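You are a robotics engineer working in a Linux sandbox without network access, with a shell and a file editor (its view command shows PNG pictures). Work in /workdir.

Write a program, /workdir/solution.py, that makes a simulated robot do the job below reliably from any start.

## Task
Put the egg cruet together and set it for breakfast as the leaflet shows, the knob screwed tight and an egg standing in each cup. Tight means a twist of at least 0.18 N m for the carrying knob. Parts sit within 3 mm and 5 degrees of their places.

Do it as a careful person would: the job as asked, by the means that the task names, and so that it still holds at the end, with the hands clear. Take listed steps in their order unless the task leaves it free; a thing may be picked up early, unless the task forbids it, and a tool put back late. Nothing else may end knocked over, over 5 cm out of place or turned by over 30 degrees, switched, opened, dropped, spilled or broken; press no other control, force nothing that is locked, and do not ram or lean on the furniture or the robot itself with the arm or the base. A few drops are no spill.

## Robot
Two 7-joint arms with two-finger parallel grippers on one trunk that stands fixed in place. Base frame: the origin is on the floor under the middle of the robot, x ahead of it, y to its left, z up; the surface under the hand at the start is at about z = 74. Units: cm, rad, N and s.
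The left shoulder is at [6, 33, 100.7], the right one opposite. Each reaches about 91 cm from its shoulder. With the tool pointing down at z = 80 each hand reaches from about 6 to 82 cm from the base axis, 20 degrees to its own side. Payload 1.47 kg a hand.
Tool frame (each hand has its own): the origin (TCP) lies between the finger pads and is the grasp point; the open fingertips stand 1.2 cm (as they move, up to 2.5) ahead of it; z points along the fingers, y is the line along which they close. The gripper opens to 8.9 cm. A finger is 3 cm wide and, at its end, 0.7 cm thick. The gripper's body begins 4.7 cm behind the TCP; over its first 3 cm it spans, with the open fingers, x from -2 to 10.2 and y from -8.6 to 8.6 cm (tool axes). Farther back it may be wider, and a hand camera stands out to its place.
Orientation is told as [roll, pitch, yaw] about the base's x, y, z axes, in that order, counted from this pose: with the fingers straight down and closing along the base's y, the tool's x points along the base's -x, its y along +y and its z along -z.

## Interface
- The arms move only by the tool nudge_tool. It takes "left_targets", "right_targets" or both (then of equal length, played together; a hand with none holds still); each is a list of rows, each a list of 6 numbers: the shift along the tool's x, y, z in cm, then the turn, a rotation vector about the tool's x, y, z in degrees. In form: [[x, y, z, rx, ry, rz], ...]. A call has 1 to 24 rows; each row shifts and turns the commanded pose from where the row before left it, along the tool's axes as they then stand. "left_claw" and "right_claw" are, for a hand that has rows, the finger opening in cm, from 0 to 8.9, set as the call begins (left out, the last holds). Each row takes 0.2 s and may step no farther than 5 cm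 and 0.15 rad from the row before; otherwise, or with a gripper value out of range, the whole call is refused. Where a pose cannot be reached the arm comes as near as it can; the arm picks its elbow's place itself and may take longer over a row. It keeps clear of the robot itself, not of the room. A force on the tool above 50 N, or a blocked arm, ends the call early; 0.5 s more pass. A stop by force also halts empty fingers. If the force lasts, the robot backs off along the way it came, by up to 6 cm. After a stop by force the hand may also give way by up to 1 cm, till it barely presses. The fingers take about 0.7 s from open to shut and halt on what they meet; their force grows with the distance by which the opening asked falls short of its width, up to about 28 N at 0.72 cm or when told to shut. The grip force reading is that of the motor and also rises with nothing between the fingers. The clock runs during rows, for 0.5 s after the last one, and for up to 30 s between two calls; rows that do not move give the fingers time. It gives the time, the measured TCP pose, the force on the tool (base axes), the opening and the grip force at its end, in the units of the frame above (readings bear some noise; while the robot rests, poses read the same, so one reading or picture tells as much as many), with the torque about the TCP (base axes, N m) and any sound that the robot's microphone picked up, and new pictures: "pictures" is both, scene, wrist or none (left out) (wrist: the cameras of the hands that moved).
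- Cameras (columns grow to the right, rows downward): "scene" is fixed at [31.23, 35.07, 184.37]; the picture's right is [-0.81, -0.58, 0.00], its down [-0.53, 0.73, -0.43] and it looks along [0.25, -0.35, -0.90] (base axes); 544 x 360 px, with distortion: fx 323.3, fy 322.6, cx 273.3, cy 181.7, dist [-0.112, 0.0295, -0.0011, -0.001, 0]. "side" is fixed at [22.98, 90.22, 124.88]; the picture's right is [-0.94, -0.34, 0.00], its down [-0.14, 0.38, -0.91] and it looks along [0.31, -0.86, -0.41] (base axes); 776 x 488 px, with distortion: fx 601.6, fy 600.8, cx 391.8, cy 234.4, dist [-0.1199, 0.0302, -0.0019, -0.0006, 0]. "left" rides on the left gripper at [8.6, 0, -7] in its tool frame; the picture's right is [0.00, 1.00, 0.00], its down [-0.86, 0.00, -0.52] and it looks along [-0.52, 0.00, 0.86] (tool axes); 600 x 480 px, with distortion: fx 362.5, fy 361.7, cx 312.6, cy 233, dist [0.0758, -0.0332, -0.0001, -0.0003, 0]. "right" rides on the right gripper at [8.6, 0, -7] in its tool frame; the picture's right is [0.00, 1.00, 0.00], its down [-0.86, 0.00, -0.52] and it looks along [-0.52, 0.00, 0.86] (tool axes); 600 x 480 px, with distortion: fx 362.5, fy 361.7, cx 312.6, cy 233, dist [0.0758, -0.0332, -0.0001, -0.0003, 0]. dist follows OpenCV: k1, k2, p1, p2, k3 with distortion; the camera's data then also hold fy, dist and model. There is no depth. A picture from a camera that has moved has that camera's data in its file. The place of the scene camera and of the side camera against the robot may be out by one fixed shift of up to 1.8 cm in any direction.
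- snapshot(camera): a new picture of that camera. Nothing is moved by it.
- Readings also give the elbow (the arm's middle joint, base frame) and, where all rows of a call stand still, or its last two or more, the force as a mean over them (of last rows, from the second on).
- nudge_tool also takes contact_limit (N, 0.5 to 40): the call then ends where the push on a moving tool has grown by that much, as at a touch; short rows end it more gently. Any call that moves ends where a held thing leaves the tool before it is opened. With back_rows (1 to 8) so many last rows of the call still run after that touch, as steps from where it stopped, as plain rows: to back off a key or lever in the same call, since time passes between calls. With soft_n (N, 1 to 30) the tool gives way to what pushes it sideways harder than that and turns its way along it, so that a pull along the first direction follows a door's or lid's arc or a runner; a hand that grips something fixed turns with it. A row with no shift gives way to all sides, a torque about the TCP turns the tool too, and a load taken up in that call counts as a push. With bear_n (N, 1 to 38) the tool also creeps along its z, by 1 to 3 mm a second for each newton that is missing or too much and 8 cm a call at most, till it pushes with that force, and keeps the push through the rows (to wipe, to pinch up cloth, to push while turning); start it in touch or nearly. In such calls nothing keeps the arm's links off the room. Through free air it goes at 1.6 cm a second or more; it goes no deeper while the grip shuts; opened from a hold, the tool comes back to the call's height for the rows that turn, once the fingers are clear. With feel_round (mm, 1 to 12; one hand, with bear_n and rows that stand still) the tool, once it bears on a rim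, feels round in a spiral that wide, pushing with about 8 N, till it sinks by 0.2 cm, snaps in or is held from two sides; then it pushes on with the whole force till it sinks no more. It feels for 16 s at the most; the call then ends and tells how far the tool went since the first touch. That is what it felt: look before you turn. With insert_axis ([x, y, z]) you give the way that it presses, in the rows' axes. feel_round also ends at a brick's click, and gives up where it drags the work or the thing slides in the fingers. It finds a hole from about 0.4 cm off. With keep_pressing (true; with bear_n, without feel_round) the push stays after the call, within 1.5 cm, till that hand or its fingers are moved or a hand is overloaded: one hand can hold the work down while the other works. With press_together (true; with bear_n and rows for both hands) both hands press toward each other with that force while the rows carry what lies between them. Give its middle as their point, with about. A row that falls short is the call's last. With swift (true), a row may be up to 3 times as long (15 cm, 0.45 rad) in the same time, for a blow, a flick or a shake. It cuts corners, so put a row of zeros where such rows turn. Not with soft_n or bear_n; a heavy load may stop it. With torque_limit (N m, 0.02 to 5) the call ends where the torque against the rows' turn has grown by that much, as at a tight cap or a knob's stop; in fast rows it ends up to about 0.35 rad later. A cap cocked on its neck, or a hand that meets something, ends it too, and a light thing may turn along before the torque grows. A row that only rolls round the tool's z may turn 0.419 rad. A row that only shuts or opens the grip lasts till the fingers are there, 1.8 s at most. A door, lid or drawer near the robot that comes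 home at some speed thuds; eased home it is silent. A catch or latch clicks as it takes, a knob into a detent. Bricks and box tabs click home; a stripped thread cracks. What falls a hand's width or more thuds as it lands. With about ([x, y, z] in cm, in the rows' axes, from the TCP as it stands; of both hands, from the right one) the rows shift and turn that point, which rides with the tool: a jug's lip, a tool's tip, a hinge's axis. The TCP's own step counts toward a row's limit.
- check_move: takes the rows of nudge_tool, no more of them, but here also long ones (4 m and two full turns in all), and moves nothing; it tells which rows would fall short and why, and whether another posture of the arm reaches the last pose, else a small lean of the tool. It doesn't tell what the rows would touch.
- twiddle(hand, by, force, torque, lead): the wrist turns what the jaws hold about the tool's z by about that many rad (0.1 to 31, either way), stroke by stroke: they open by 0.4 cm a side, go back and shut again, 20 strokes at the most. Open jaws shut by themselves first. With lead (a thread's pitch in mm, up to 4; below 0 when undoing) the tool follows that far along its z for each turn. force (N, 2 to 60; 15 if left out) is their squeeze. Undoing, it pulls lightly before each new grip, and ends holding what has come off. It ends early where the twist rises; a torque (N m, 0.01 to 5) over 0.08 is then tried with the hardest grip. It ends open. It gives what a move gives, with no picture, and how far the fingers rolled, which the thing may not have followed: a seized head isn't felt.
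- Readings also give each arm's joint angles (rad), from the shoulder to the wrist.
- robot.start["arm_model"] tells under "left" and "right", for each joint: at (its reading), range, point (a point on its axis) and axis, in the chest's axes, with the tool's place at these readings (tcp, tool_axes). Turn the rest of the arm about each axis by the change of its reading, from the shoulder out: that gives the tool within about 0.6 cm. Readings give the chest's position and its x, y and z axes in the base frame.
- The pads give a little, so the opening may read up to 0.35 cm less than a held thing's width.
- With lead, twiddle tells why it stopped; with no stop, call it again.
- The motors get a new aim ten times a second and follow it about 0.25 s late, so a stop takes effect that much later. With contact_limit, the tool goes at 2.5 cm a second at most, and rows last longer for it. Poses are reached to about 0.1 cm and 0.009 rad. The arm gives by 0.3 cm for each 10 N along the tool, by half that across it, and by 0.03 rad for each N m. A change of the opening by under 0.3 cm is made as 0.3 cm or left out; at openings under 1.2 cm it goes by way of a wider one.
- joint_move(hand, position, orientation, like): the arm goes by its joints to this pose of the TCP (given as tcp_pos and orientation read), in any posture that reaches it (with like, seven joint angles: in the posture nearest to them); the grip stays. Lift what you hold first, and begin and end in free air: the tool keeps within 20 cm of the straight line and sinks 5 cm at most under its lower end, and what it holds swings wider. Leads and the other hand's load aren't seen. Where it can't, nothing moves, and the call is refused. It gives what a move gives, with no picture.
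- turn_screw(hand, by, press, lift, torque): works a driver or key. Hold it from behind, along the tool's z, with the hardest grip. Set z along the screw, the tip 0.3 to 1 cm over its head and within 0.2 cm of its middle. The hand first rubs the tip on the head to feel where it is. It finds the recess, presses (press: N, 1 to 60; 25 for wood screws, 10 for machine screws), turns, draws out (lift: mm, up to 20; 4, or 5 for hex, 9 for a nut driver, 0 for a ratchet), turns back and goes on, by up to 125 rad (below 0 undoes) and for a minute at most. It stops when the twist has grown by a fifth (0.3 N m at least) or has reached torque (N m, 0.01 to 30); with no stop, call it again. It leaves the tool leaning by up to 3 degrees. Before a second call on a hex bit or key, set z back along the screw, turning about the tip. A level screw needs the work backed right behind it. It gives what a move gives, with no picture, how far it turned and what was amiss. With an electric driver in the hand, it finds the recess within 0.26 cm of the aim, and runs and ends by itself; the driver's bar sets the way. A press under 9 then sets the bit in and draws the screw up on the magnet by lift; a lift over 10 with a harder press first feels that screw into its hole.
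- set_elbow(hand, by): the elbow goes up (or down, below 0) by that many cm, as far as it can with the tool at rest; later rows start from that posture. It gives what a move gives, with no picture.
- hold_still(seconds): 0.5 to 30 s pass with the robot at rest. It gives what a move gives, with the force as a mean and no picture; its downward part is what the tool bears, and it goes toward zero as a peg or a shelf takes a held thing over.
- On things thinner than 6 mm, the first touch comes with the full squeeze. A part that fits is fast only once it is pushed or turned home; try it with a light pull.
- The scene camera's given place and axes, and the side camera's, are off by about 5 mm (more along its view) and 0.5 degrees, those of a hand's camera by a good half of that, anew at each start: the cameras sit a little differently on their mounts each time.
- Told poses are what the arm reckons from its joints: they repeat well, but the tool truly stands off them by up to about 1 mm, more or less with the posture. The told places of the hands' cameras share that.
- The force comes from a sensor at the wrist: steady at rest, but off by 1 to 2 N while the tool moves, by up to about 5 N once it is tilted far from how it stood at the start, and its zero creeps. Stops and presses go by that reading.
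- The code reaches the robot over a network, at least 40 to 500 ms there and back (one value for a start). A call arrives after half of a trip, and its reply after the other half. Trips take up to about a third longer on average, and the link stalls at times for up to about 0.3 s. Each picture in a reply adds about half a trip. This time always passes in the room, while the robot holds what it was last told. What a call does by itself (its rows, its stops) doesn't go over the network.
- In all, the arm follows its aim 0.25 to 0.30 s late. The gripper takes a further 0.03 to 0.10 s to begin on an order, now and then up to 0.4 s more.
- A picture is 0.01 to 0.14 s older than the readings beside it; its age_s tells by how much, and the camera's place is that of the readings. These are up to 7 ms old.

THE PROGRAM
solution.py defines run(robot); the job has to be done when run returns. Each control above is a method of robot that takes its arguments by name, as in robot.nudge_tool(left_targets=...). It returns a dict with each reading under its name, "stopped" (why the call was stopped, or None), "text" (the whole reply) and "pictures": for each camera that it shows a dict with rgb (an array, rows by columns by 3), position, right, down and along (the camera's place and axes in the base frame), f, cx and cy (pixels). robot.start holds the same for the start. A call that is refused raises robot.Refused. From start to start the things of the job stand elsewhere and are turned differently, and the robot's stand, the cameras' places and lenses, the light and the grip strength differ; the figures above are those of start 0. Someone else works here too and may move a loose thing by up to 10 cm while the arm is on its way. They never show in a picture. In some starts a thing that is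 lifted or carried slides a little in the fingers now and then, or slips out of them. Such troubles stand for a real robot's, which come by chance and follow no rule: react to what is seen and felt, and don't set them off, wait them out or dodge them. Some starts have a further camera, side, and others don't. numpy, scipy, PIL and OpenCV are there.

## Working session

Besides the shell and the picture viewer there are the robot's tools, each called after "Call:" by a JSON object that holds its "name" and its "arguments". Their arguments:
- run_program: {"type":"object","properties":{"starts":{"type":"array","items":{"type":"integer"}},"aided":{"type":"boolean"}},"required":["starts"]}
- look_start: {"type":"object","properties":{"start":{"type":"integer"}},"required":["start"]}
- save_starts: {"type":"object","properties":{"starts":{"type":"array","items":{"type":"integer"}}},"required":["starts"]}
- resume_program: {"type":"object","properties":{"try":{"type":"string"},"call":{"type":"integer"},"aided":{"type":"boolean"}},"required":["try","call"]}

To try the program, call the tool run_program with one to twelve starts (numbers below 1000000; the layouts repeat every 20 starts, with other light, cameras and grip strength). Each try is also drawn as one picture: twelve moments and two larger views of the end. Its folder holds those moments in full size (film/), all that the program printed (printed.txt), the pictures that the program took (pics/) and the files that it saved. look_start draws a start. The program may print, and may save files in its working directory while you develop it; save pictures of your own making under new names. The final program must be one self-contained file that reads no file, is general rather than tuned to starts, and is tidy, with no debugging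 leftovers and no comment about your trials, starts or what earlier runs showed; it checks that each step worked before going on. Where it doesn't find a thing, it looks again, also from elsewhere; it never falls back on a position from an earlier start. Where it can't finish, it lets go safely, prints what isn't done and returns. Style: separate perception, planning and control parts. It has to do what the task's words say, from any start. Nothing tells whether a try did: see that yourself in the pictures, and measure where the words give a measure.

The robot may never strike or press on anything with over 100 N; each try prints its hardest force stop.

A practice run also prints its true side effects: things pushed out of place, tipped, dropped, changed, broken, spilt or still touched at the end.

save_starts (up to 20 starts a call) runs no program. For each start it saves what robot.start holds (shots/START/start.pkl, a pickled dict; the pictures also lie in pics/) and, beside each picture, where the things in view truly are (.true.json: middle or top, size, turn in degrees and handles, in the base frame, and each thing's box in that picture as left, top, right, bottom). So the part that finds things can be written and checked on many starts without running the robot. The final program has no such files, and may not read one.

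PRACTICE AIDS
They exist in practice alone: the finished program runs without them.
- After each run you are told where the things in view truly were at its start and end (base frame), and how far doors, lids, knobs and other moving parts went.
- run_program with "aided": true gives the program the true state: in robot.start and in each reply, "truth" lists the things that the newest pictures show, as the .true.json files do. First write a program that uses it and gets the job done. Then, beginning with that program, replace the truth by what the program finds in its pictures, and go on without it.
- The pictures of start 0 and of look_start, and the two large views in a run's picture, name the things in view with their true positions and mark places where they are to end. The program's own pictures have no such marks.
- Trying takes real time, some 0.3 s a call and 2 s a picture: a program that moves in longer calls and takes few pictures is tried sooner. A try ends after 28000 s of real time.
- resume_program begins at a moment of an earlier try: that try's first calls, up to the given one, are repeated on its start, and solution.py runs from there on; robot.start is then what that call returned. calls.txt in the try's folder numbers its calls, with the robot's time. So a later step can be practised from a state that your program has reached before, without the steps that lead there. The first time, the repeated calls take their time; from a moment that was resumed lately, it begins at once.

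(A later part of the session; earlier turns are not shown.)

```bash
cd /workdir; cat src/56_handler.py src/60_job.py
```

```text
TIGHT = 0.26
TAPS = np.vstack([0 * X] + [radius * turn(Z, np.arange(0, 360, step))[:, :3, 0]
                            for radius, step in ((0.22, 60), (0.45, 30))])
TOPPLING = (53, 58)  # tilts from which a bar that is held by its faces settles flat when it is let go


class Handler:
    """Carries out transfers: takes a part, carries it, sets it down and lets go."""

    def __init__(self, arms):
        self.arms, self.scene = arms, arms.scene
        self.knob_tight = False

    def move(self, planner, transfer):
        arm = next(arm for arm in self.arms if arm.body is transfer.body)
        try:
            if transfer.source is transfer.target:
                self.square(arm, planner, transfer)
                return
            self.take(arm, planner, transfer)
        except Trouble:
            self.scene.snags.append(transfer.pick.tool)
            raise
        if transfer.target:
            self.deliver(arm, transfer.grip, transfer.target, transfer.put)
        else:
            self.free_hand(arm)

    def square(self, arm, planner, transfer):
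        """Let the flat pads turn a spoon's bowl square, and swing the spoon upright about its hole in the bar.

        A bowl that they catch by its edges is turned a little, so that the next pinch can do the rest.
        """
        part, reach = planner.part, transfer.pick
        hole = transfer.target.pose @ shift(z=transfer.target.depth - BAR.height / 2)
        opening = planner.opening(transfer.grip, reach, transfer.target)
        self.approach(arm, part, reach, opening)
        arm.set_opening(0)
        error = inverse(hole) @ SPOON.aligned(part.pose, hole)
        twist = -15 * np.sign(error[1, 0]) if arm.width > BOWL_WIDTH / 2 else 0
        change = shift(z=0.25) @ turn(Z, twist) @ turn(X, np.degrees(np.arcsin(error[1, 2])))
        arm.glide((hole @ change @ inverse(hole) @ arm.pose, 0.1), contact_limit=4)
        dbg('squared', arm.width, twist, np.degrees(np.arcsin(error[1, 2])), arm.force, bool(arm.stopped))  #DBG
        self.release(arm, opening, reach.way)

    def take(self, arm, planner, transfer):
        """Pick a part up and see how it lies in the hand; one taken askew settles only once it is lifted."""
        part, opening = planner.part, planner.opening(transfer.grip, transfer.pick, transfer.source)
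        self.approach(arm, part, transfer.pick, opening)
        self.close(arm, part, transfer, opening)
        if transfer.target:
            view = arm.look()
            dump('held', [view], self.scene, part, arm.pose @ arm.hold.pose)  #DBG
            arm.hold.size_up(view, arm.pose, self.scene.blockers(part))
        fallen = planner.may_be_covered(transfer.source)
        rise = OVER_BAR if fallen and part.model is SPOON else transfer.source.rise
        if not (self.draw_out(arm, planner, rise) if fallen else self.lift(arm, rise)):
            self.release(arm, opening, transfer.pick.way)
            raise Trouble(f"the {part.model.name} couldn't be lifted")
        if not transfer.target:
            view = arm.look()
            dump('held', [view], self.scene, part, arm.pose @ arm.hold.pose)  #DBG
            arm.hold.size_up_askew(view, arm.pose, self.scene.obstacles(part))

    def approach(self, arm, part, reach, opening):
        """Bring the open fingers round a part, after a last look at it."""
        model = part.model
        self.arms.travel(arm, shift(*reach.way) @ reach.tool, reach.joints)
        view = arm.look(opening)
        found = fit(model, part.pose, [view], self.scene.blockers(part), SLIDING, reaches=(10, 6, 4, 2))
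        dbg('ready', (found.pose - part.pose)[:3, 3], 'q %.2f %.2f %.1f' % (found.outline, found.paint, found.sight), 'opening', opening)  #DBG
        dump('ready', [view], self.scene, part, found.pose)  #DBG
        blind = end_on(model, part.pose, view)
        if found.sight > 0.15 and (found.paint if blind else found.quality) < DOUBTFUL:
            raise Trouble(f"the {model.name} is no longer where it was")
        correction = shift(*model.centre(found.pose) - part.centre) if found.sight > 0.15 and not blind else np.eye(4)
        tool, part.pose = correction @ reach.tool, correction @ part.pose
        arm.glide((shift(*reach.way / 4) @ tool, 1.0), (tool, 0.3), contact_limit=6)
        if np.linalg.norm((arm.pose - tool)[:3, 3]) > 0.3:
            dbg('met', (arm.pose - tool)[:3, 3], arm.force)  #DBG
            arm.glide((shift(*reach.way) @ tool, 1.0))
            raise Trouble(f"the fingers met something on the way to the {model.name}")
        if model is SPOON and angle(part.pose[:3, 2], Z) > 70:
            self.touch_down(arm, part)

    def touch_down(self, arm, part):
        """Feel for the top under the fingertips and stop just over it, so that they get well round a lying spoon.

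        Of one that lies flat, the touch also tells the exact height.
        """
        start = arm.pose  #DBG
        arm.glide((shift(z=-0.6) @ arm.pose, 0.08), contact_limit=2)
        dbg('touched', (arm.pose - start)[:3, 3], arm.force, bool(arm.stopped))  #DBG
        if arm.stopped:
            centres, radii = arm.load.spheres(arm.pose)
            rise = (centres[:, 2] - radii).min() - SPOON.lowest(part.pose)
            dbg('rise', rise, part.pose[2, 2])  #DBG
            if abs(part.pose[2, 2]) < 0.01 and abs(rise) < 0.4:
                part.pose = shift(z=rise) @ part.pose
            arm.glide((shift(z=0.07) @ arm.pose, 0.1))

    def close(self, arm, part, transfer, opening):
        """Shut the fingers; a knob that is on its stud is also unscrewed, and a bar taken askew may turn on edge."""
        grip, model = transfer.grip, part.model
        before, force = arm.pose, arm.force  #DBG
        arm.set_opening(0)
        dbg('closed', model.name, arm.width, (arm.force - force) @ arm.pose[:3, :3], (arm.pose - before)[:3, 3] @ arm.pose[:3, :3])  #DBG
        pose = model.aligned(inverse(arm.pose) @ part.pose, inverse(grip.tool))
        if transfer.source.name == "knob":
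            self.unscrew(arm)
        least = BAR.height if model is BAR and not transfer.target else grip.width
        if not max(least - 0.55, 0.35 * least) < arm.width < grip.width + grip.extra + 0.3:
            dbg('width', arm.width)  #DBG
            self.release(arm, opening, transfer.pick.way)
            raise Trouble(f"the fingers didn't close on the {model.name} as they should")
        if transfer.target:
            pose[1, 3] -= model.centre(pose)[1]
        arm.hold, part.fetched = Hold(part, pose, arm.width), not transfer.target

    def draw_out(self, arm, planner, rise):
        """Draw a fallen part out from under what would catch it, and raise it with care; tells whether it came."""
        aside, start = planner.way_aside(arm.pose, arm.load), arm.pose
        dbg('aside', aside)  #DBG
        if aside.any():
            arm.glide((shift(z=aside[2]) @ start, 0.2), (shift(*aside) @ start, 0.4), contact_limit=4)
        return self.lift(arm, OVER_BAR if aside.any() else rise)

    def lift(self, arm, rise):
        """Raise the held part, or go back if it is fast; tells whether it came."""
        start = arm.pose
        came = arm.glide((shift(z=1) @ start, 0.3), (shift(z=rise) @ start, 1.5), contact_limit=7)
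        if not came:
            arm.glide((start, 0.3), contact_limit=12)
        return came

    def withdraw(self, arm, rise, idle_force):
        """Take a part back off its place, unless a light pull shows that it has caught there; tells whether it came."""
        start = arm.pose
        arm.glide((shift(z=0.5) @ start, 0.2))
        dbg('pulled', arm.force - idle_force)  #DBG
        if arm.force[2] > idle_force[2] - 5 and self.lift(arm, rise - 0.5):
            return True
        arm.glide((start, 0.2))
        return False

    def deliver(self, arm, grip, target, reach):
        """Set the held part down at the target; where either has moved too far for that, find a new way or a stop."""
        hold, model, failures = arm.hold, arm.hold.part.model, 0
        for _ in range(6):
            planned = model.aligned(target.pose, reach.tool @ inverse(grip.tool))
            self.arms.travel(arm, shift(z=target.rise) @ planned @ inverse(hold.pose), reach.joints)
            wanted, idle_force = model.aligned(self.aim(arm, target), planned), arm.force
            if (model.deviation(hold.pose, inverse(grip.tool)) > (0.3, 5, 5)).any() \
                    or model.deviation(wanted, planned)[0] > 1.5:
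                grip, target, reach = self.way_down(arm, [target])
                continue
            short = self.seat(arm, wanted @ inverse(hold.pose), target, spiral=3 + 2 * failures)
            if target.keeps(short, failures > 0) or not self.withdraw(arm, max(target.rise - short, 2), idle_force):
                if model is KNOB and target.name:
                    self.screw(arm)
                hold.part.pose = model.levelled(wanted)
                planner = Planner(self.scene, [arm.body], hold.part)
                self.release(arm, min(planner.opening(grip, reach, target), grip.width + 1.2), reach.way)
                return
            failures += 1
            if failures == 3:
                break
        self.scene.snags.append(reach.tool)
        raise Trouble(f"the {model.name} doesn't go into its place")

    def way_down(self, arm, targets=()):
        """The grip as it now is, with the first of the targets or else a stop where it lets the hand put its part."""
        part = arm.hold.part
        grip = Grip(inverse(arm.hold.pose), arm.hold.width, 0.0, True)
        planner = Planner(self.scene, [arm.body], part, grips=[grip])
        tilts = TOPPLING if part.model is BAR and grip.width < 1.8 else ()
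        for stations in [[target] for target in targets] + list(planner.stops(tilts)):
            options = [(station, reach) for station in stations for reach in planner.reaches(station).values()]
            if options:
                station, reach = min(options, key=lambda option: option[1].cost)
                dbg('way down', station.name, show(part.model, station.pose), reach.cost)  #DBG
                return grip, station, reach
        raise Trouble(f"there is no way to put the {part.model.name} down")

    def aim(self, arm, target):
        """Look at the held part and at its target; gives the pose that the target turns out to have."""
        scene, hold, view = self.scene, arm.hold, arm.look()
        shows = hold.follow(view, arm.pose, scene.obstacles(hold.part).grown(0.2))
        dbg('aim', err(hold.part.model, arm.pose @ hold.pose))  #DBG
        dump('aim', [view], scene, hold.part, arm.pose @ hold.pose)  #DBG
        if not shows:
            raise Trouble(f"the {hold.part.model.name} can't be made out in the hand")
        hold.part.pose = arm.pose @ hold.pose
        return scene.pinpoint(target, [view])

    def seat(self, arm, tool, target, spiral):
        """Lower the held part until it bears, if need be push and feel for the hole; gives how far it stays short."""
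        def height():
            return (arm.pose - tool)[2, 3]

        depth, down = target.depth, (-Z @ tool[:3, :3]).tolist()
        entry = [(depth - 0.3, 0.1), (0.4, 0.3)] if depth > 1 and target.model is not EGG else []
        legs = [(depth + 0.5, 0.6)] + entry + [(-0.5 if depth else -1.0, 0.1)]
        arm.glide((shift(z=depth + 1.2) @ tool, 1.0), contact_limit=6)
        if target.in_rack:
            self.tap_for_hole(arm, shift(z=depth) @ tool)
        for _ in range(6):
            before = height()
            arm.glide(*[(frame(tool[:3, :3], arm.pose[:3, 3] + (level - before) * Z), pace)
                        for level, pace in legs if level < before], contact_limit=4)
            dbg('lowered', (arm.pose - tool)[:3, 3], arm.force, arm.width)  #DBG
            touch = height()
            if touch > target.slack and depth:
                arm.nudge(np.zeros((4, 6)), bear_n=6, insert_axis=down)
                dbg('pushed', (arm.pose - tool)[:3, 3], arm.force)  #DBG
            if height() > max(target.slack, touch - 0.3) and target.name and target.model is not EGG:
                arm.nudge(np.zeros((2, 6)), bear_n=6, feel_round=spiral, insert_axis=down)
                dbg('felt', (arm.pose - tool)[:3, 3], arm.force)  #DBG
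            if height() < target.slack or height() > touch - 0.3:
                break
        return height()

    def tap_for_hole(self, arm, mouth):
        """Try spots round a pose until the spoon's end goes in; feeling would twist it out of a mere pinch."""
        for offset in TAPS:
            spot = shift(*offset) @ mouth
            arm.glide((shift(z=spot[2, 3] + 0.6 - arm.pose[2, 3]) @ arm.pose, 0.4), (shift(z=0.6) @ spot, 0.3))
            went = arm.glide((shift(z=-1.0) @ spot, 0.1), contact_limit=3)
            dbg('tap', offset, (arm.pose - spot)[:3, 3], arm.force, went, arm.width)  #DBG
            if went or arm.pose[2, 3] < spot[2, 3] - 0.7:
                return

    def screw(self, arm):
        """Turn the knob until the twist tells that it is tight."""
        arm.hold = None
        for _ in range(4):
            arm.call("twiddle", hand=arm.hand, by=15, force=20, torque=TIGHT, lead=10 * THREAD_PITCH)
            dbg('twiddled', arm.pose[:3, 3], arm.force, arm.torque, arm.width)  #DBG
            if arm.stopped:
                self.knob_tight = "torque" in arm.stopped
                break

    def unscrew(self, arm):
        """Turn the knob back until it is free, and hold it."""
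        self.knob_tight, start = False, arm.pose
        for _ in range(4):
            arm.call("twiddle", hand=arm.hand, by=-15, force=20, torque=2 * TIGHT, lead=-10 * THREAD_PITCH)
            dbg('untwiddled', arm.pose[:3, 3], arm.force, arm.torque, arm.width)  #DBG
            if arm.stopped:
                break
        arm.glide((frame(start[:3, :3], arm.pose[:3, 3]), 1.0))
        arm.set_opening(0)

    def release(self, arm, opening, way):
        arm.hold = None
        arm.set_opening(opening)
        arm.glide((shift(*way / 4) @ arm.pose, 0.5), (shift(*way) @ arm.pose, 1.5))

    def free_hand(self, arm):
        """Put down what the hand holds: neatly if that can be done, else by lowering it until it bears."""
        try:
            self.deliver(arm, *self.way_down(arm))
        except Trouble:
            dbg('free_hand', sys.exc_info()[1])  #DBG
            if not arm.hold:
                raise
        if arm.hold:
            self.lower_anyhow(arm)

    def lower_anyhow(self, arm):
        """Lower the held part just as it lies in the hand, over the nearest free spot that the arm can get to."""
        hold, spots = arm.hold, Planner(self.scene, [], arm.hold.part).free_spots()
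        for spot in sorted(spots, key=lambda spot: np.linalg.norm(spot - arm.pose[:3, 3])):
            if self.arms.try_travel(arm, frame(arm.pose[:3, :3], spot + 14 * Z), arm.joints):
                break
        arm.glide((shift(z=self.scene.level - arm.pose[2, 3]) @ arm.pose, 0.3), contact_limit=4)
        hold.part.pose = arm.pose @ hold.pose
        self.release(arm, arm.width + 1.2, BACK_OFF * Z)


# ======================================================================================
# The job
# ======================================================================================

TOLERANCES = {COLUMN: (0.27, 4, 12), BAR: (0.27, 4, 12), KNOB: (0.3, 5, 12), CUP: (0.27, 4, 12), EGG: (0.3, 4.5, 12),
              POT: (0.3, 4, 12), SPOON: (0.4, 7, 7)}
REVIEWED = (0.3, 5, 6)
MOST_SETBACKS, MOST_MOVES = 18, 7


class Job:
    """Works through the leaflet's steps in their order."""

    def __init__(self, robot):
        left, right = Arm(robot, "left"), Arm(robot, "right")
        self.scene = Scene([arm.view_of(robot.start["pictures"][arm.hand]) for arm in (left, right)])
        self.arms = Arms(left, right, self.scene)
        self.lookout, self.handler = Lookout(self.arms), Handler(self.arms)

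    def open_places(self):
        return [goal for goal in self.scene.places if goal not in self.scene.filled]

    def measure(self, part, goal, views):
        """How far a part that the views have just located is off its place, as a share of what will do."""
        wanted = self.scene.pinpoint(goal, views)
        dbg('deviation', goal.name, part.model.deviation(part.pose, wanted), part.centre - part.model.centre(wanted))  #DBG
        return (part.model.deviation(part.pose, wanted) / TOLERANCES[part.model]).max()

    def sits(self, part, goal, leeway=1.0):
        """Look at a part and tell whether it is in its place, the knob also tight; in doubt, look from more sides."""
        for sides in (2, 4):
            views = self.lookout.inspect(part, sides)
            if not views:
                raise Trouble(f"the {part.model.name} is not where it was")
            loose = part.model is KNOB and not self.handler.knob_tight
            if loose or self.scene.seat_of(part.model, part.pose) is not goal:
                return False
            if self.measure(part, goal, views) < leeway:
                return True
        return False

    def plan(self, part, goal):
        planner = Planner(self.scene, [arm.body for arm in self.arms], part)
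        seat = self.scene.seat_of(part.model, part.pose)
        return planner, planner.plan(Place(part.model, part.pose, *(seat.depth, seat.name) if seat else ()), goal)

    def choose(self, goal):
        """The part that is to fill a place: the one that is there already, or the one that gets there most easily."""
        if goal.model is POT:
            return self.lookout.tell_pots_apart()[goal.name]
        scene = self.scene
        parts = [part for part in scene.parts if part.model is goal.model and part not in scene.filled.values()]
        if not parts:
            raise Trouble(f"there is no {goal.model.name} to be seen")
        there = [part for part in parts if scene.seat_of(part.model, part.pose) is goal]
        if there or len(parts) == 1:
            return (there + parts)[0]
        return min(parts, key=lambda part: self.rank(part, goal))

    def rank(self, part, goal):
        """A sorting key by the ease of a part's way; a fallen spoon goes first, since it may be in the others' way."""
        plan = self.plan(part, goal)[1]
        can_wait = part.model is SPOON and self.scene.seat_of(SPOON, part.pose) is not None
        return not plan, can_wait, sum(step.cost for step in plan)

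    def fill(self, goal):
        """Move a part until it is seen to sit in its place."""
        part = self.choose(goal)
        for _ in range(MOST_MOVES):
            if self.sits(part, goal):
                self.scene.filled[goal] = part
                self.scene.reopen_places()
                return
            planner, plan = self.plan(part, goal)
            dbg('plan', goal.name, [desc(t) for t in plan])  #DBG
            if not plan:
                raise Trouble(f"there is no way to bring the {part.model.name} to its place")
            self.handler.move(planner, plan[0])
        raise Trouble(f"the {part.model.name} doesn't stay in its place")

    def review(self):
        """Look over the finished cruet, and strike off what isn't in its place after all."""
        scene = self.scene
        views = [view for arm in self.arms.in_turn() for view in self.lookout.circle(arm)]
        for goal, part in list(scene.filled.items()):
            strayed = (part.model.deviation(part.pose, goal.pose) > TOLERANCES[part.model]).any()
            if not self.built_in(goal) and (strayed or not scene.confirm(part, views, REVIEWED)):
                del scene.filled[goal]
                if self.sits(part, goal, 1.3):
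                    scene.filled[goal] = part
                dbg('review', goal.name, goal in scene.filled)  #DBG

    def built_in(self, goal):
        """Whether what is in a place is held fast by the post or hidden under something that is in place."""
        return goal.model in (COLUMN, BAR, KNOB) or any(other.on == goal.name for other in self.scene.filled)

    def recover(self):
        """Empty the hands and find out where everything is now."""
        scene = self.scene
        for arm in self.arms:
            if arm.hold:
                self.handler.free_hand(arm)
            self.arms.draw_up(arm)
        self.lookout.look_again([part for goal, part in scene.filled.items() if self.built_in(goal)])
        scene.reopen_places()

    def work(self):
        """Fill the places; whatever goes wrong, look again and go on from what is found."""
        for _ in range(MOST_SETBACKS):
            try:
                self.recover() if self.lookout.surveyed else self.lookout.look_round()
                while self.open_places():
                    self.fill(self.open_places()[0])
                self.review()
                if not self.open_places():
                    return
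            except Exception as trouble:
                import traceback; dbg('TROUBLE', trouble if isinstance(trouble, Trouble) else 'Traceback ' + traceback.format_exc())  #DBG
                print("setback:", trouble)
                if isinstance(trouble, Slip):
                    self.scene.let_fall(trouble.part)

    def finish(self):
        """Leave the hands empty and clear, and tell what isn't done."""
        for arm in self.arms.in_turn():
            try:
                if arm.hold:
                    self.handler.free_hand(arm)
                self.arms.draw_up(arm)
                self.arms.park(arm)
            except Trouble as trouble:
                print(f"the {arm.hand} arm couldn't be put away: {trouble}")
        names = [goal.name for goal in self.open_places()]
        print("not done: " + ", ".join(names) if names else "the cruet is put together and set")


def run(robot):
    job = Job(robot)
    job.work()
    job.finish()
```

View /workdir/runs/051_start163/film.png

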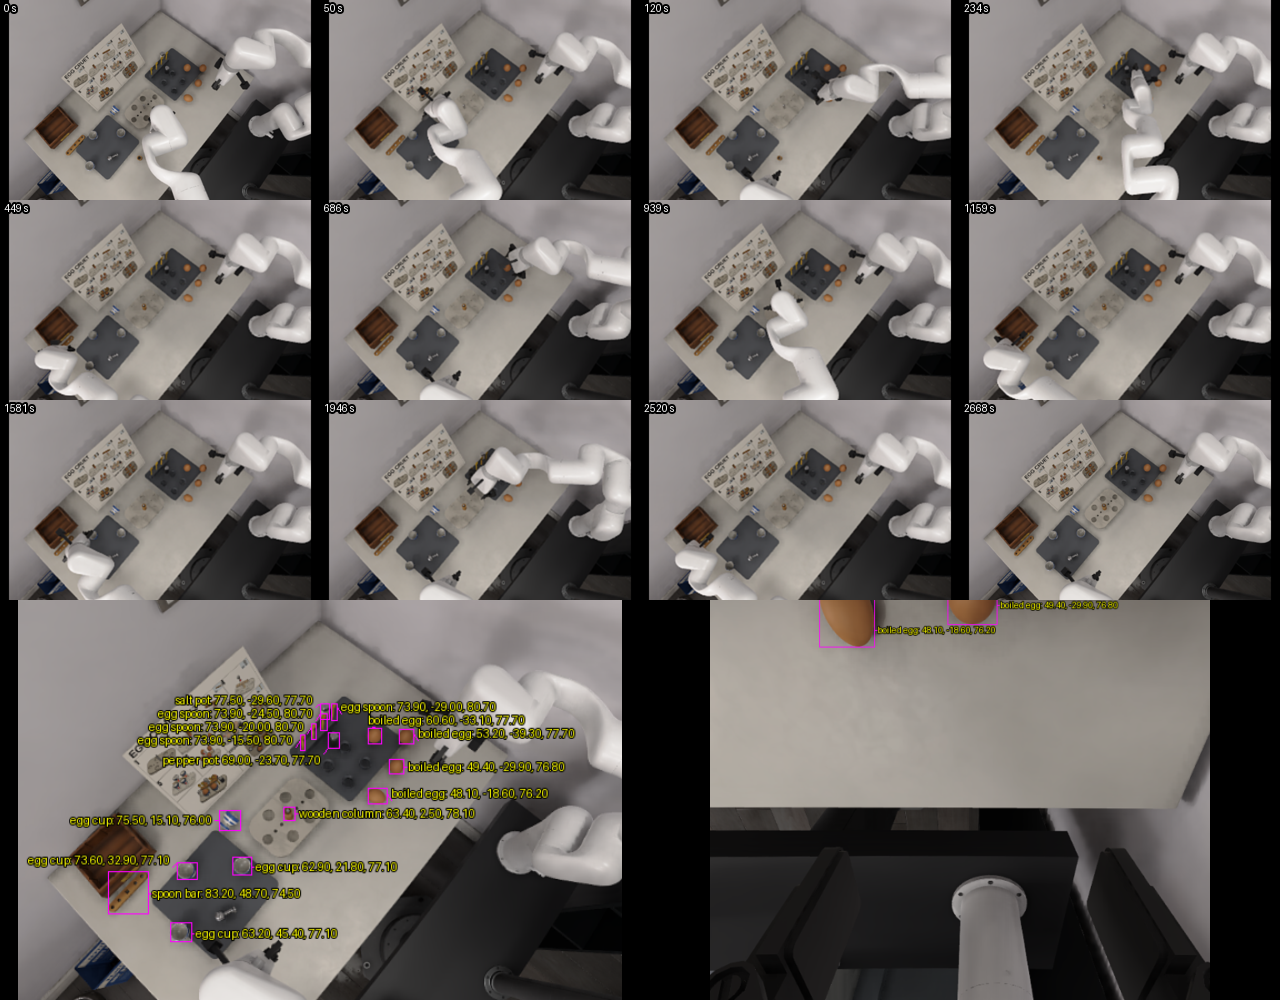

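```bash
cd /workdir; awk '$2>225 && $2<345' runs/051_start163/calls.txt | tr '\n' ';' | cut -c1-3000; echo; ls runs/051_start163/pics | grep png | sort -n | head -90 | tr '\n' ' '; cat dev/lib.py; cat dev/mont.py; cat dev/t81.py
```

```text
107 225.9 s joint_move;108 226.9 s nudge_tool;109 229.3 s joint_move;110 231.4 s joint_move;111 233.6 s joint_move;112 234.6 s nudge_tool;113 238.5 s joint_move;114 239.8 s joint_move;115 240.9 s nudge_tool;116 243.2 s joint_move;117 244.2 s nudge_tool;118 247.2 s joint_move;119 248.6 s nudge_tool;120 252.4 s nudge_tool;121 253.8 s nudge_tool;122 254.7 s nudge_tool;123 258.1 s nudge_tool;124 260.6 s joint_move;125 261.6 s nudge_tool;126 263.1 s nudge_tool;127 268.7 s nudge_tool;128 272.4 s nudge_tool;129 273.6 s nudge_tool;130 275.8 s nudge_tool;131 277.1 s joint_move;132 278.5 s nudge_tool;133 279.5 s nudge_tool;134 281.9 s joint_move;135 282.9 s nudge_tool;136 285.1 s joint_move;137 286.2 s nudge_tool;138 288.6 s joint_move;139 290.9 s joint_move;140 293.2 s joint_move;141 294.2 s nudge_tool;142 298.6 s joint_move;143 300.7 s joint_move;144 302.8 s joint_move;145 304.2 s nudge_tool;146 308.2 s nudge_tool;147 309.6 s nudge_tool;148 310.9 s nudge_tool;149 313.4 s nudge_tool;150 317.8 s nudge_tool;151 320.1 s joint_move;152 321.5 s nudge_tool;153 322.5 s nudge_tool;154 324.4 s joint_move;155 325.4 s nudge_tool;156 327.1 s joint_move;157 328.1 s nudge_tool;158 330.3 s joint_move;159 331.3 s nudge_tool;160 332.7 s joint_move;161 333.7 s nudge_tool;162 335.8 s joint_move;163 336.8 s nudge_tool;164 339.2 s joint_move;165 341.5 s joint_move;166 342.5 s nudge_tool;

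000_left.png 000_right.png 000_scene.png 000_side.png 011_left.png 015_left.png 019_left.png 023_left.png 025_left.png 032_left.png 035_left.png 038_left.png 040_left.png 043_left.png 045_left.png 048_left.png 055_right.png 058_right.png 062_right.png 066_right.png 069_right.png 075_right.png 081_right.png 083_right.png 086_right.png 088_right.png 091_right.png 093_right.png 097_right.png 101_right.png 104_right.png 109_right.png 114_left.png 116_left.png 119_left.png 126_left.png 128_left.png 133_left.png 135_left.png 140_left.png 143_left.png 145_left.png 148_left.png 151_left.png 155_left.png 164_left.png 166_left.png 168_left.png 173_left.png 177_left.png 186_left.png 189_left.png 191_left.png 193_left.png 195_left.png 197_left.png 201_left.png 206_left.png 212_left.png 216_left.png 219_right.png 221_right.png 224_right.png 226_right.png 228_right.png 230_right.png 234_right.png 240_right.png 245_right.png 250_right.png 254_left.png 258_left.png 261_left.png 266_left.png 270_left.png 273_left.png 275_left.png 277_left.png 279_left.png 281_left.png 284_left.png 290_left.png 295_left.png 299_left.png 303_right.png 305_right.png 307_right.png 309_right.png 311_right.png 313_right.png import glob as _g, os as _o
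for _f in sorted(_g.glob('/workdir/src/*.py')): exec(compile(open(_f).read(),_f,'exec'))
exec(open("/workdir/dev/hook.py").read())
from mont import mont, start, truth, load, log
np.set_printoptions(suppress=True,linewidth=200,precision=3)
def crop(v,c,r,out=300,pts=(),cols=((255,0,0),(0,255,0),(0,255,255))):
    uv,d=v.project(np.array(c,float)); R=r*v.focal[0]/d; k=R*2/out
    M=np.array([[k,0,uv[0]-R],[0,k,uv[1]-R]])
    im=np.clip(cv2.warpAffine(v.image,M,(out,out),flags=cv2.INTER_CUBIC|cv2.WARP_INVERSE_MAP),0,255).astype(np.uint8)
    for P,col in zip(pts,cols):
        for q in (v.project(P)[0]-(uv-R))/k:
            if 0<=q[0]<out-2 and 0<=q[1]<out-2: im[int(q[1]+.5):int(q[1]+.5)+2,int(q[0]+.5):int(q[0]+.5)+2]=col
    return im
def outline(shapes,pose,v):
    out=[]
    for s in shapes:
        P,T,ok=s.edges(place(inverse(pose),v.eye)[None]); out.append(place(pose,P[0][ok[0]]))
    return np.concatenate(out)
import pickle, glob
def survey(s):
    f=glob.glob(f'/workdir/runs/00[78]_start{s}/survey.pkl')[0]
    d=pickle.load(open(f,'rb')); views=[]
    for o in d['views']:
        v=View(o['pic']); v.pose=o['pose']; v.told=o['told']; v.hand=Solids(*o['hand']); views.append(v)
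    sc=Scene.__new__(Scene); sc.filled={}; sc.snags=[]; sc.set_base(d['base']); sc.trays=[]; sc.holders=[]; sc.furniture=NOTHING; sc.parts=[]
    _TRUTH[:]=truth(s%20)
    return views,sc
def plane(v,o,u,w,ur,vr,res,step=1,gain=1):
    us=np.arange(ur[0],ur[1],res); vs=np.arange(vr[1],vr[0],-res)
    W,U=np.meshgrid(vs,us,indexing='ij'); P=np.asarray(o)+U[...,None]*np.asarray(u)+W[...,None]*np.asarray(w)
    im=np.clip(gain*cv2.remap(v.image,v.project(P)[0].astype(np.float32),None,cv2.INTER_CUBIC),0,255).astype(np.uint8)
    for a in np.arange(np.ceil(ur[0]/step)*step,ur[1],step):
        c=int(round((a-ur[0])/res))
        if c<im.shape[1]: im[::6,c]=(0,255,255); cv2.putText(im,'%g'%a,(c+1,im.shape[0]-3),0,0.4,(255,0,0),1)
    for a in np.arange(np.ceil(vr[0]/step)*step,vr[1],step):
        r=int(round((vr[1]-a)/res))
        if r<im.shape[0]: im[r,::6]=(0,255,255); cv2.putText(im,'%g'%a,(1,r-1),0,0.4,(255,0,0),1)
    return im
MODELS={m.name:m for m in STOCK}
def loaddump(f):
    d=pickle.load(open(f,'rb')); views=[]
    for o in d['views']:
        v=View(o['pic']); v.pose=o['pose']; v.told=o['told']; v.hand=Solids(*o['hand']); views.append(v)
    sc=Scene.__new__(Scene); sc.filled={}; sc.snags=[]; sc.set_base(d['base']); sc.table=d['table']; sc.trays=d['trays']; sc.furniture=Solids(*d['furn'])
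    sc.holders=[h.at(sc.trays[-1]) for h in TRAY_HOLDERS]; sc.rack=sc.trays[-1]@RACK_ON_TRAY; sc.parts=[Part(MODELS[n],p) for n,p in d['parts']]
    part=d['part'] and Part(MODELS[d['part'][0]],d['part'][1])
    _TRUTH[:]=d['truth']
    return views,sc,part,d
def seen(model,pose,v,blockers=NOTHING):
    P=outline(model.shapes,pose,v); return P[v.sees(P,blockers)]
def replayed(RUN):
    d=pickle.load(open(f'/workdir/tmp/{RUN}.pkl','rb')); _TRUTH[:]=truth(int(RUN.split('start')[1])%20)
    def V(n,w=8.9):
        v=View(load(f'/workdir/runs/{RUN}/pics/{n}.png'),*d['ref'][n.split('_')[1]]); v.hand=finger_solids(w).at(v.told@inverse(CAMERA)); v.name=n; return v
    sc=Scene.__new__(Scene); sc.filled={}; sc.snags=[]; sc.set_base(d['base']); sc.table=d['table']; sc.trays=d['trays']; sc.furniture=d['furn']
    sc.holders=[h.at(sc.trays[-1]) for h in TRAY_HOLDERS]; sc.rack=sc.trays[-1]@RACK_ON_TRAY; sc.parts=[Part(MODELS[n],p,q) for n,p,q in d['parts']]
    return sc,V,[V(n) for n in d['names']]
import sys, pickle, numpy as np, cv2, os
def mont(ims, cols, out, labels=None):
    h=max(i.shape[0] for i in ims); w=max(i.shape[1] for i in ims)
    rows=(len(ims)+cols-1)//cols
    M=np.zeros((rows*h,cols*w,3),np.uint8)
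    for k,i in enumerate(ims):
        i=i.copy()
        if i.ndim==2: i=np.dstack([i]*3)
        if labels: cv2.putText(i,str(labels[k]),(5,20),cv2.FONT_HERSHEY_SIMPLEX,0.6,(255,255,0),2)
        M[(k//cols)*h:(k//cols)*h+i.shape[0],(k%cols)*w:(k%cols)*w+i.shape[1]]=i
    cv2.imwrite(out,M[...,::-1])
def start(s): return pickle.load(open(f'/workdir/shots/{s}/start.pkl','rb'))
import json,glob
def truth(s):
    out=[]
    for f in sorted(glob.glob(f'/workdir/shots/{s}/pics/*.true.json')):
        for t in json.load(open(f))['things']:
            if not any(o['name']==t['name'] and o['centre']==t['centre'] for o in out): out.append(t)
    return out
def load(f):
    p=json.load(open(f.replace('.png','.json')))
    p={k:(np.array(v) if isinstance(v,list) else v) for k,v in p.items()}
    p['rgb']=cv2.imread(f)[...,::-1].copy(); return p
def log(run): return pickle.load(open(f'/workdir/runs/{run}/log.pkl','rb'))
from lib import *
import os,sys,lib
from multiprocessing import Pool
def one(RUN):
  try:
    lib.VERBOSE=False
    S=int(RUN.split('start')[1])
    names=sorted((os.path.basename(f)[:-4] for f in glob.glob(f'../runs/{RUN}/pics/*.png') if 'scene' not in f and 'side' not in f),key=lambda n:int(n.split('_')[0]))
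    def V(n,mount=np.eye(4),off=np.zeros(3),w=8.9):
        v=View(load(f'../runs/{RUN}/pics/{n}.png'),mount,off); v.hand=finger_solids(w).at(v.told@inverse(CAMERA)); v.name=n; return v
    first=[n for n in names if int(n.split('_')[0])==0]; rest=[n for n in names if n not in first]
    sc=Scene([V(n) for n in first])
    if not sc.base_seen: return RUN,'no base'
    ref={}; views=[]; k=0
    for hand in ('left','right'):
        mine=[]
        while rest[k].endswith(hand) and len(mine)<12: mine.append(rest[k]); k+=1
        if len(mine)<12: return RUN,'short %d'%len(mine)
        vs=[V(n) for n in mine[:-6]]
        mount,base,used=calibrate(vs,sc.base)
        if hand=='left': sc.set_base(base)
        off=(sc.base-base)[:3,3]; ref[hand]=(mount,off)
        views+=[V(n,mount,off) for n in [mine[1],mine[-7]]+mine[-6:]]
    sc.find_table(views); sc.find_fixtures(views)
    sc.find_parts(views,[])
    pickle.dump(dict(ref=ref,base=sc.base,table=sc.table,trays=sc.trays,furn=sc.furniture,parts=[(p.model.name,p.pose,p.quality) for p in sc.parts],names=[v.name for v in views]),open(f'../tmp/{RUN}.pkl','wb'))
    return RUN,'white %.0f '%np.mean([v.white for v in views])+' '.join('%s:%s'%(m.name[:3],','.join('%.0f'%(100*p.quality) for p in sc.parts if p.model is m)) for m in STOCK if m in(CUP,POT,KNOB))+' | '+' '.join('%s %s'%(p.model.name,show(p.model,p.pose)) for p in sc.parts if p.model is KNOB or min([np.linalg.norm(t['centre']-p.centre) for t in truth(S%20) if t['name'].endswith(p.model.name)])>0.8)
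  except Exception as e: return RUN,repr(e)
if __name__=='__main__':
    runs=[os.path.basename(r) for r in sorted(glob.glob('../runs/0*')) if int(os.path.basename(r)[:3])>=29 and not os.path.basename(r).startswith('031')]
    with Pool(int(sys.argv[1])) as p:
        for r in p.imap(one,runs): print(*r,flush=True)
```

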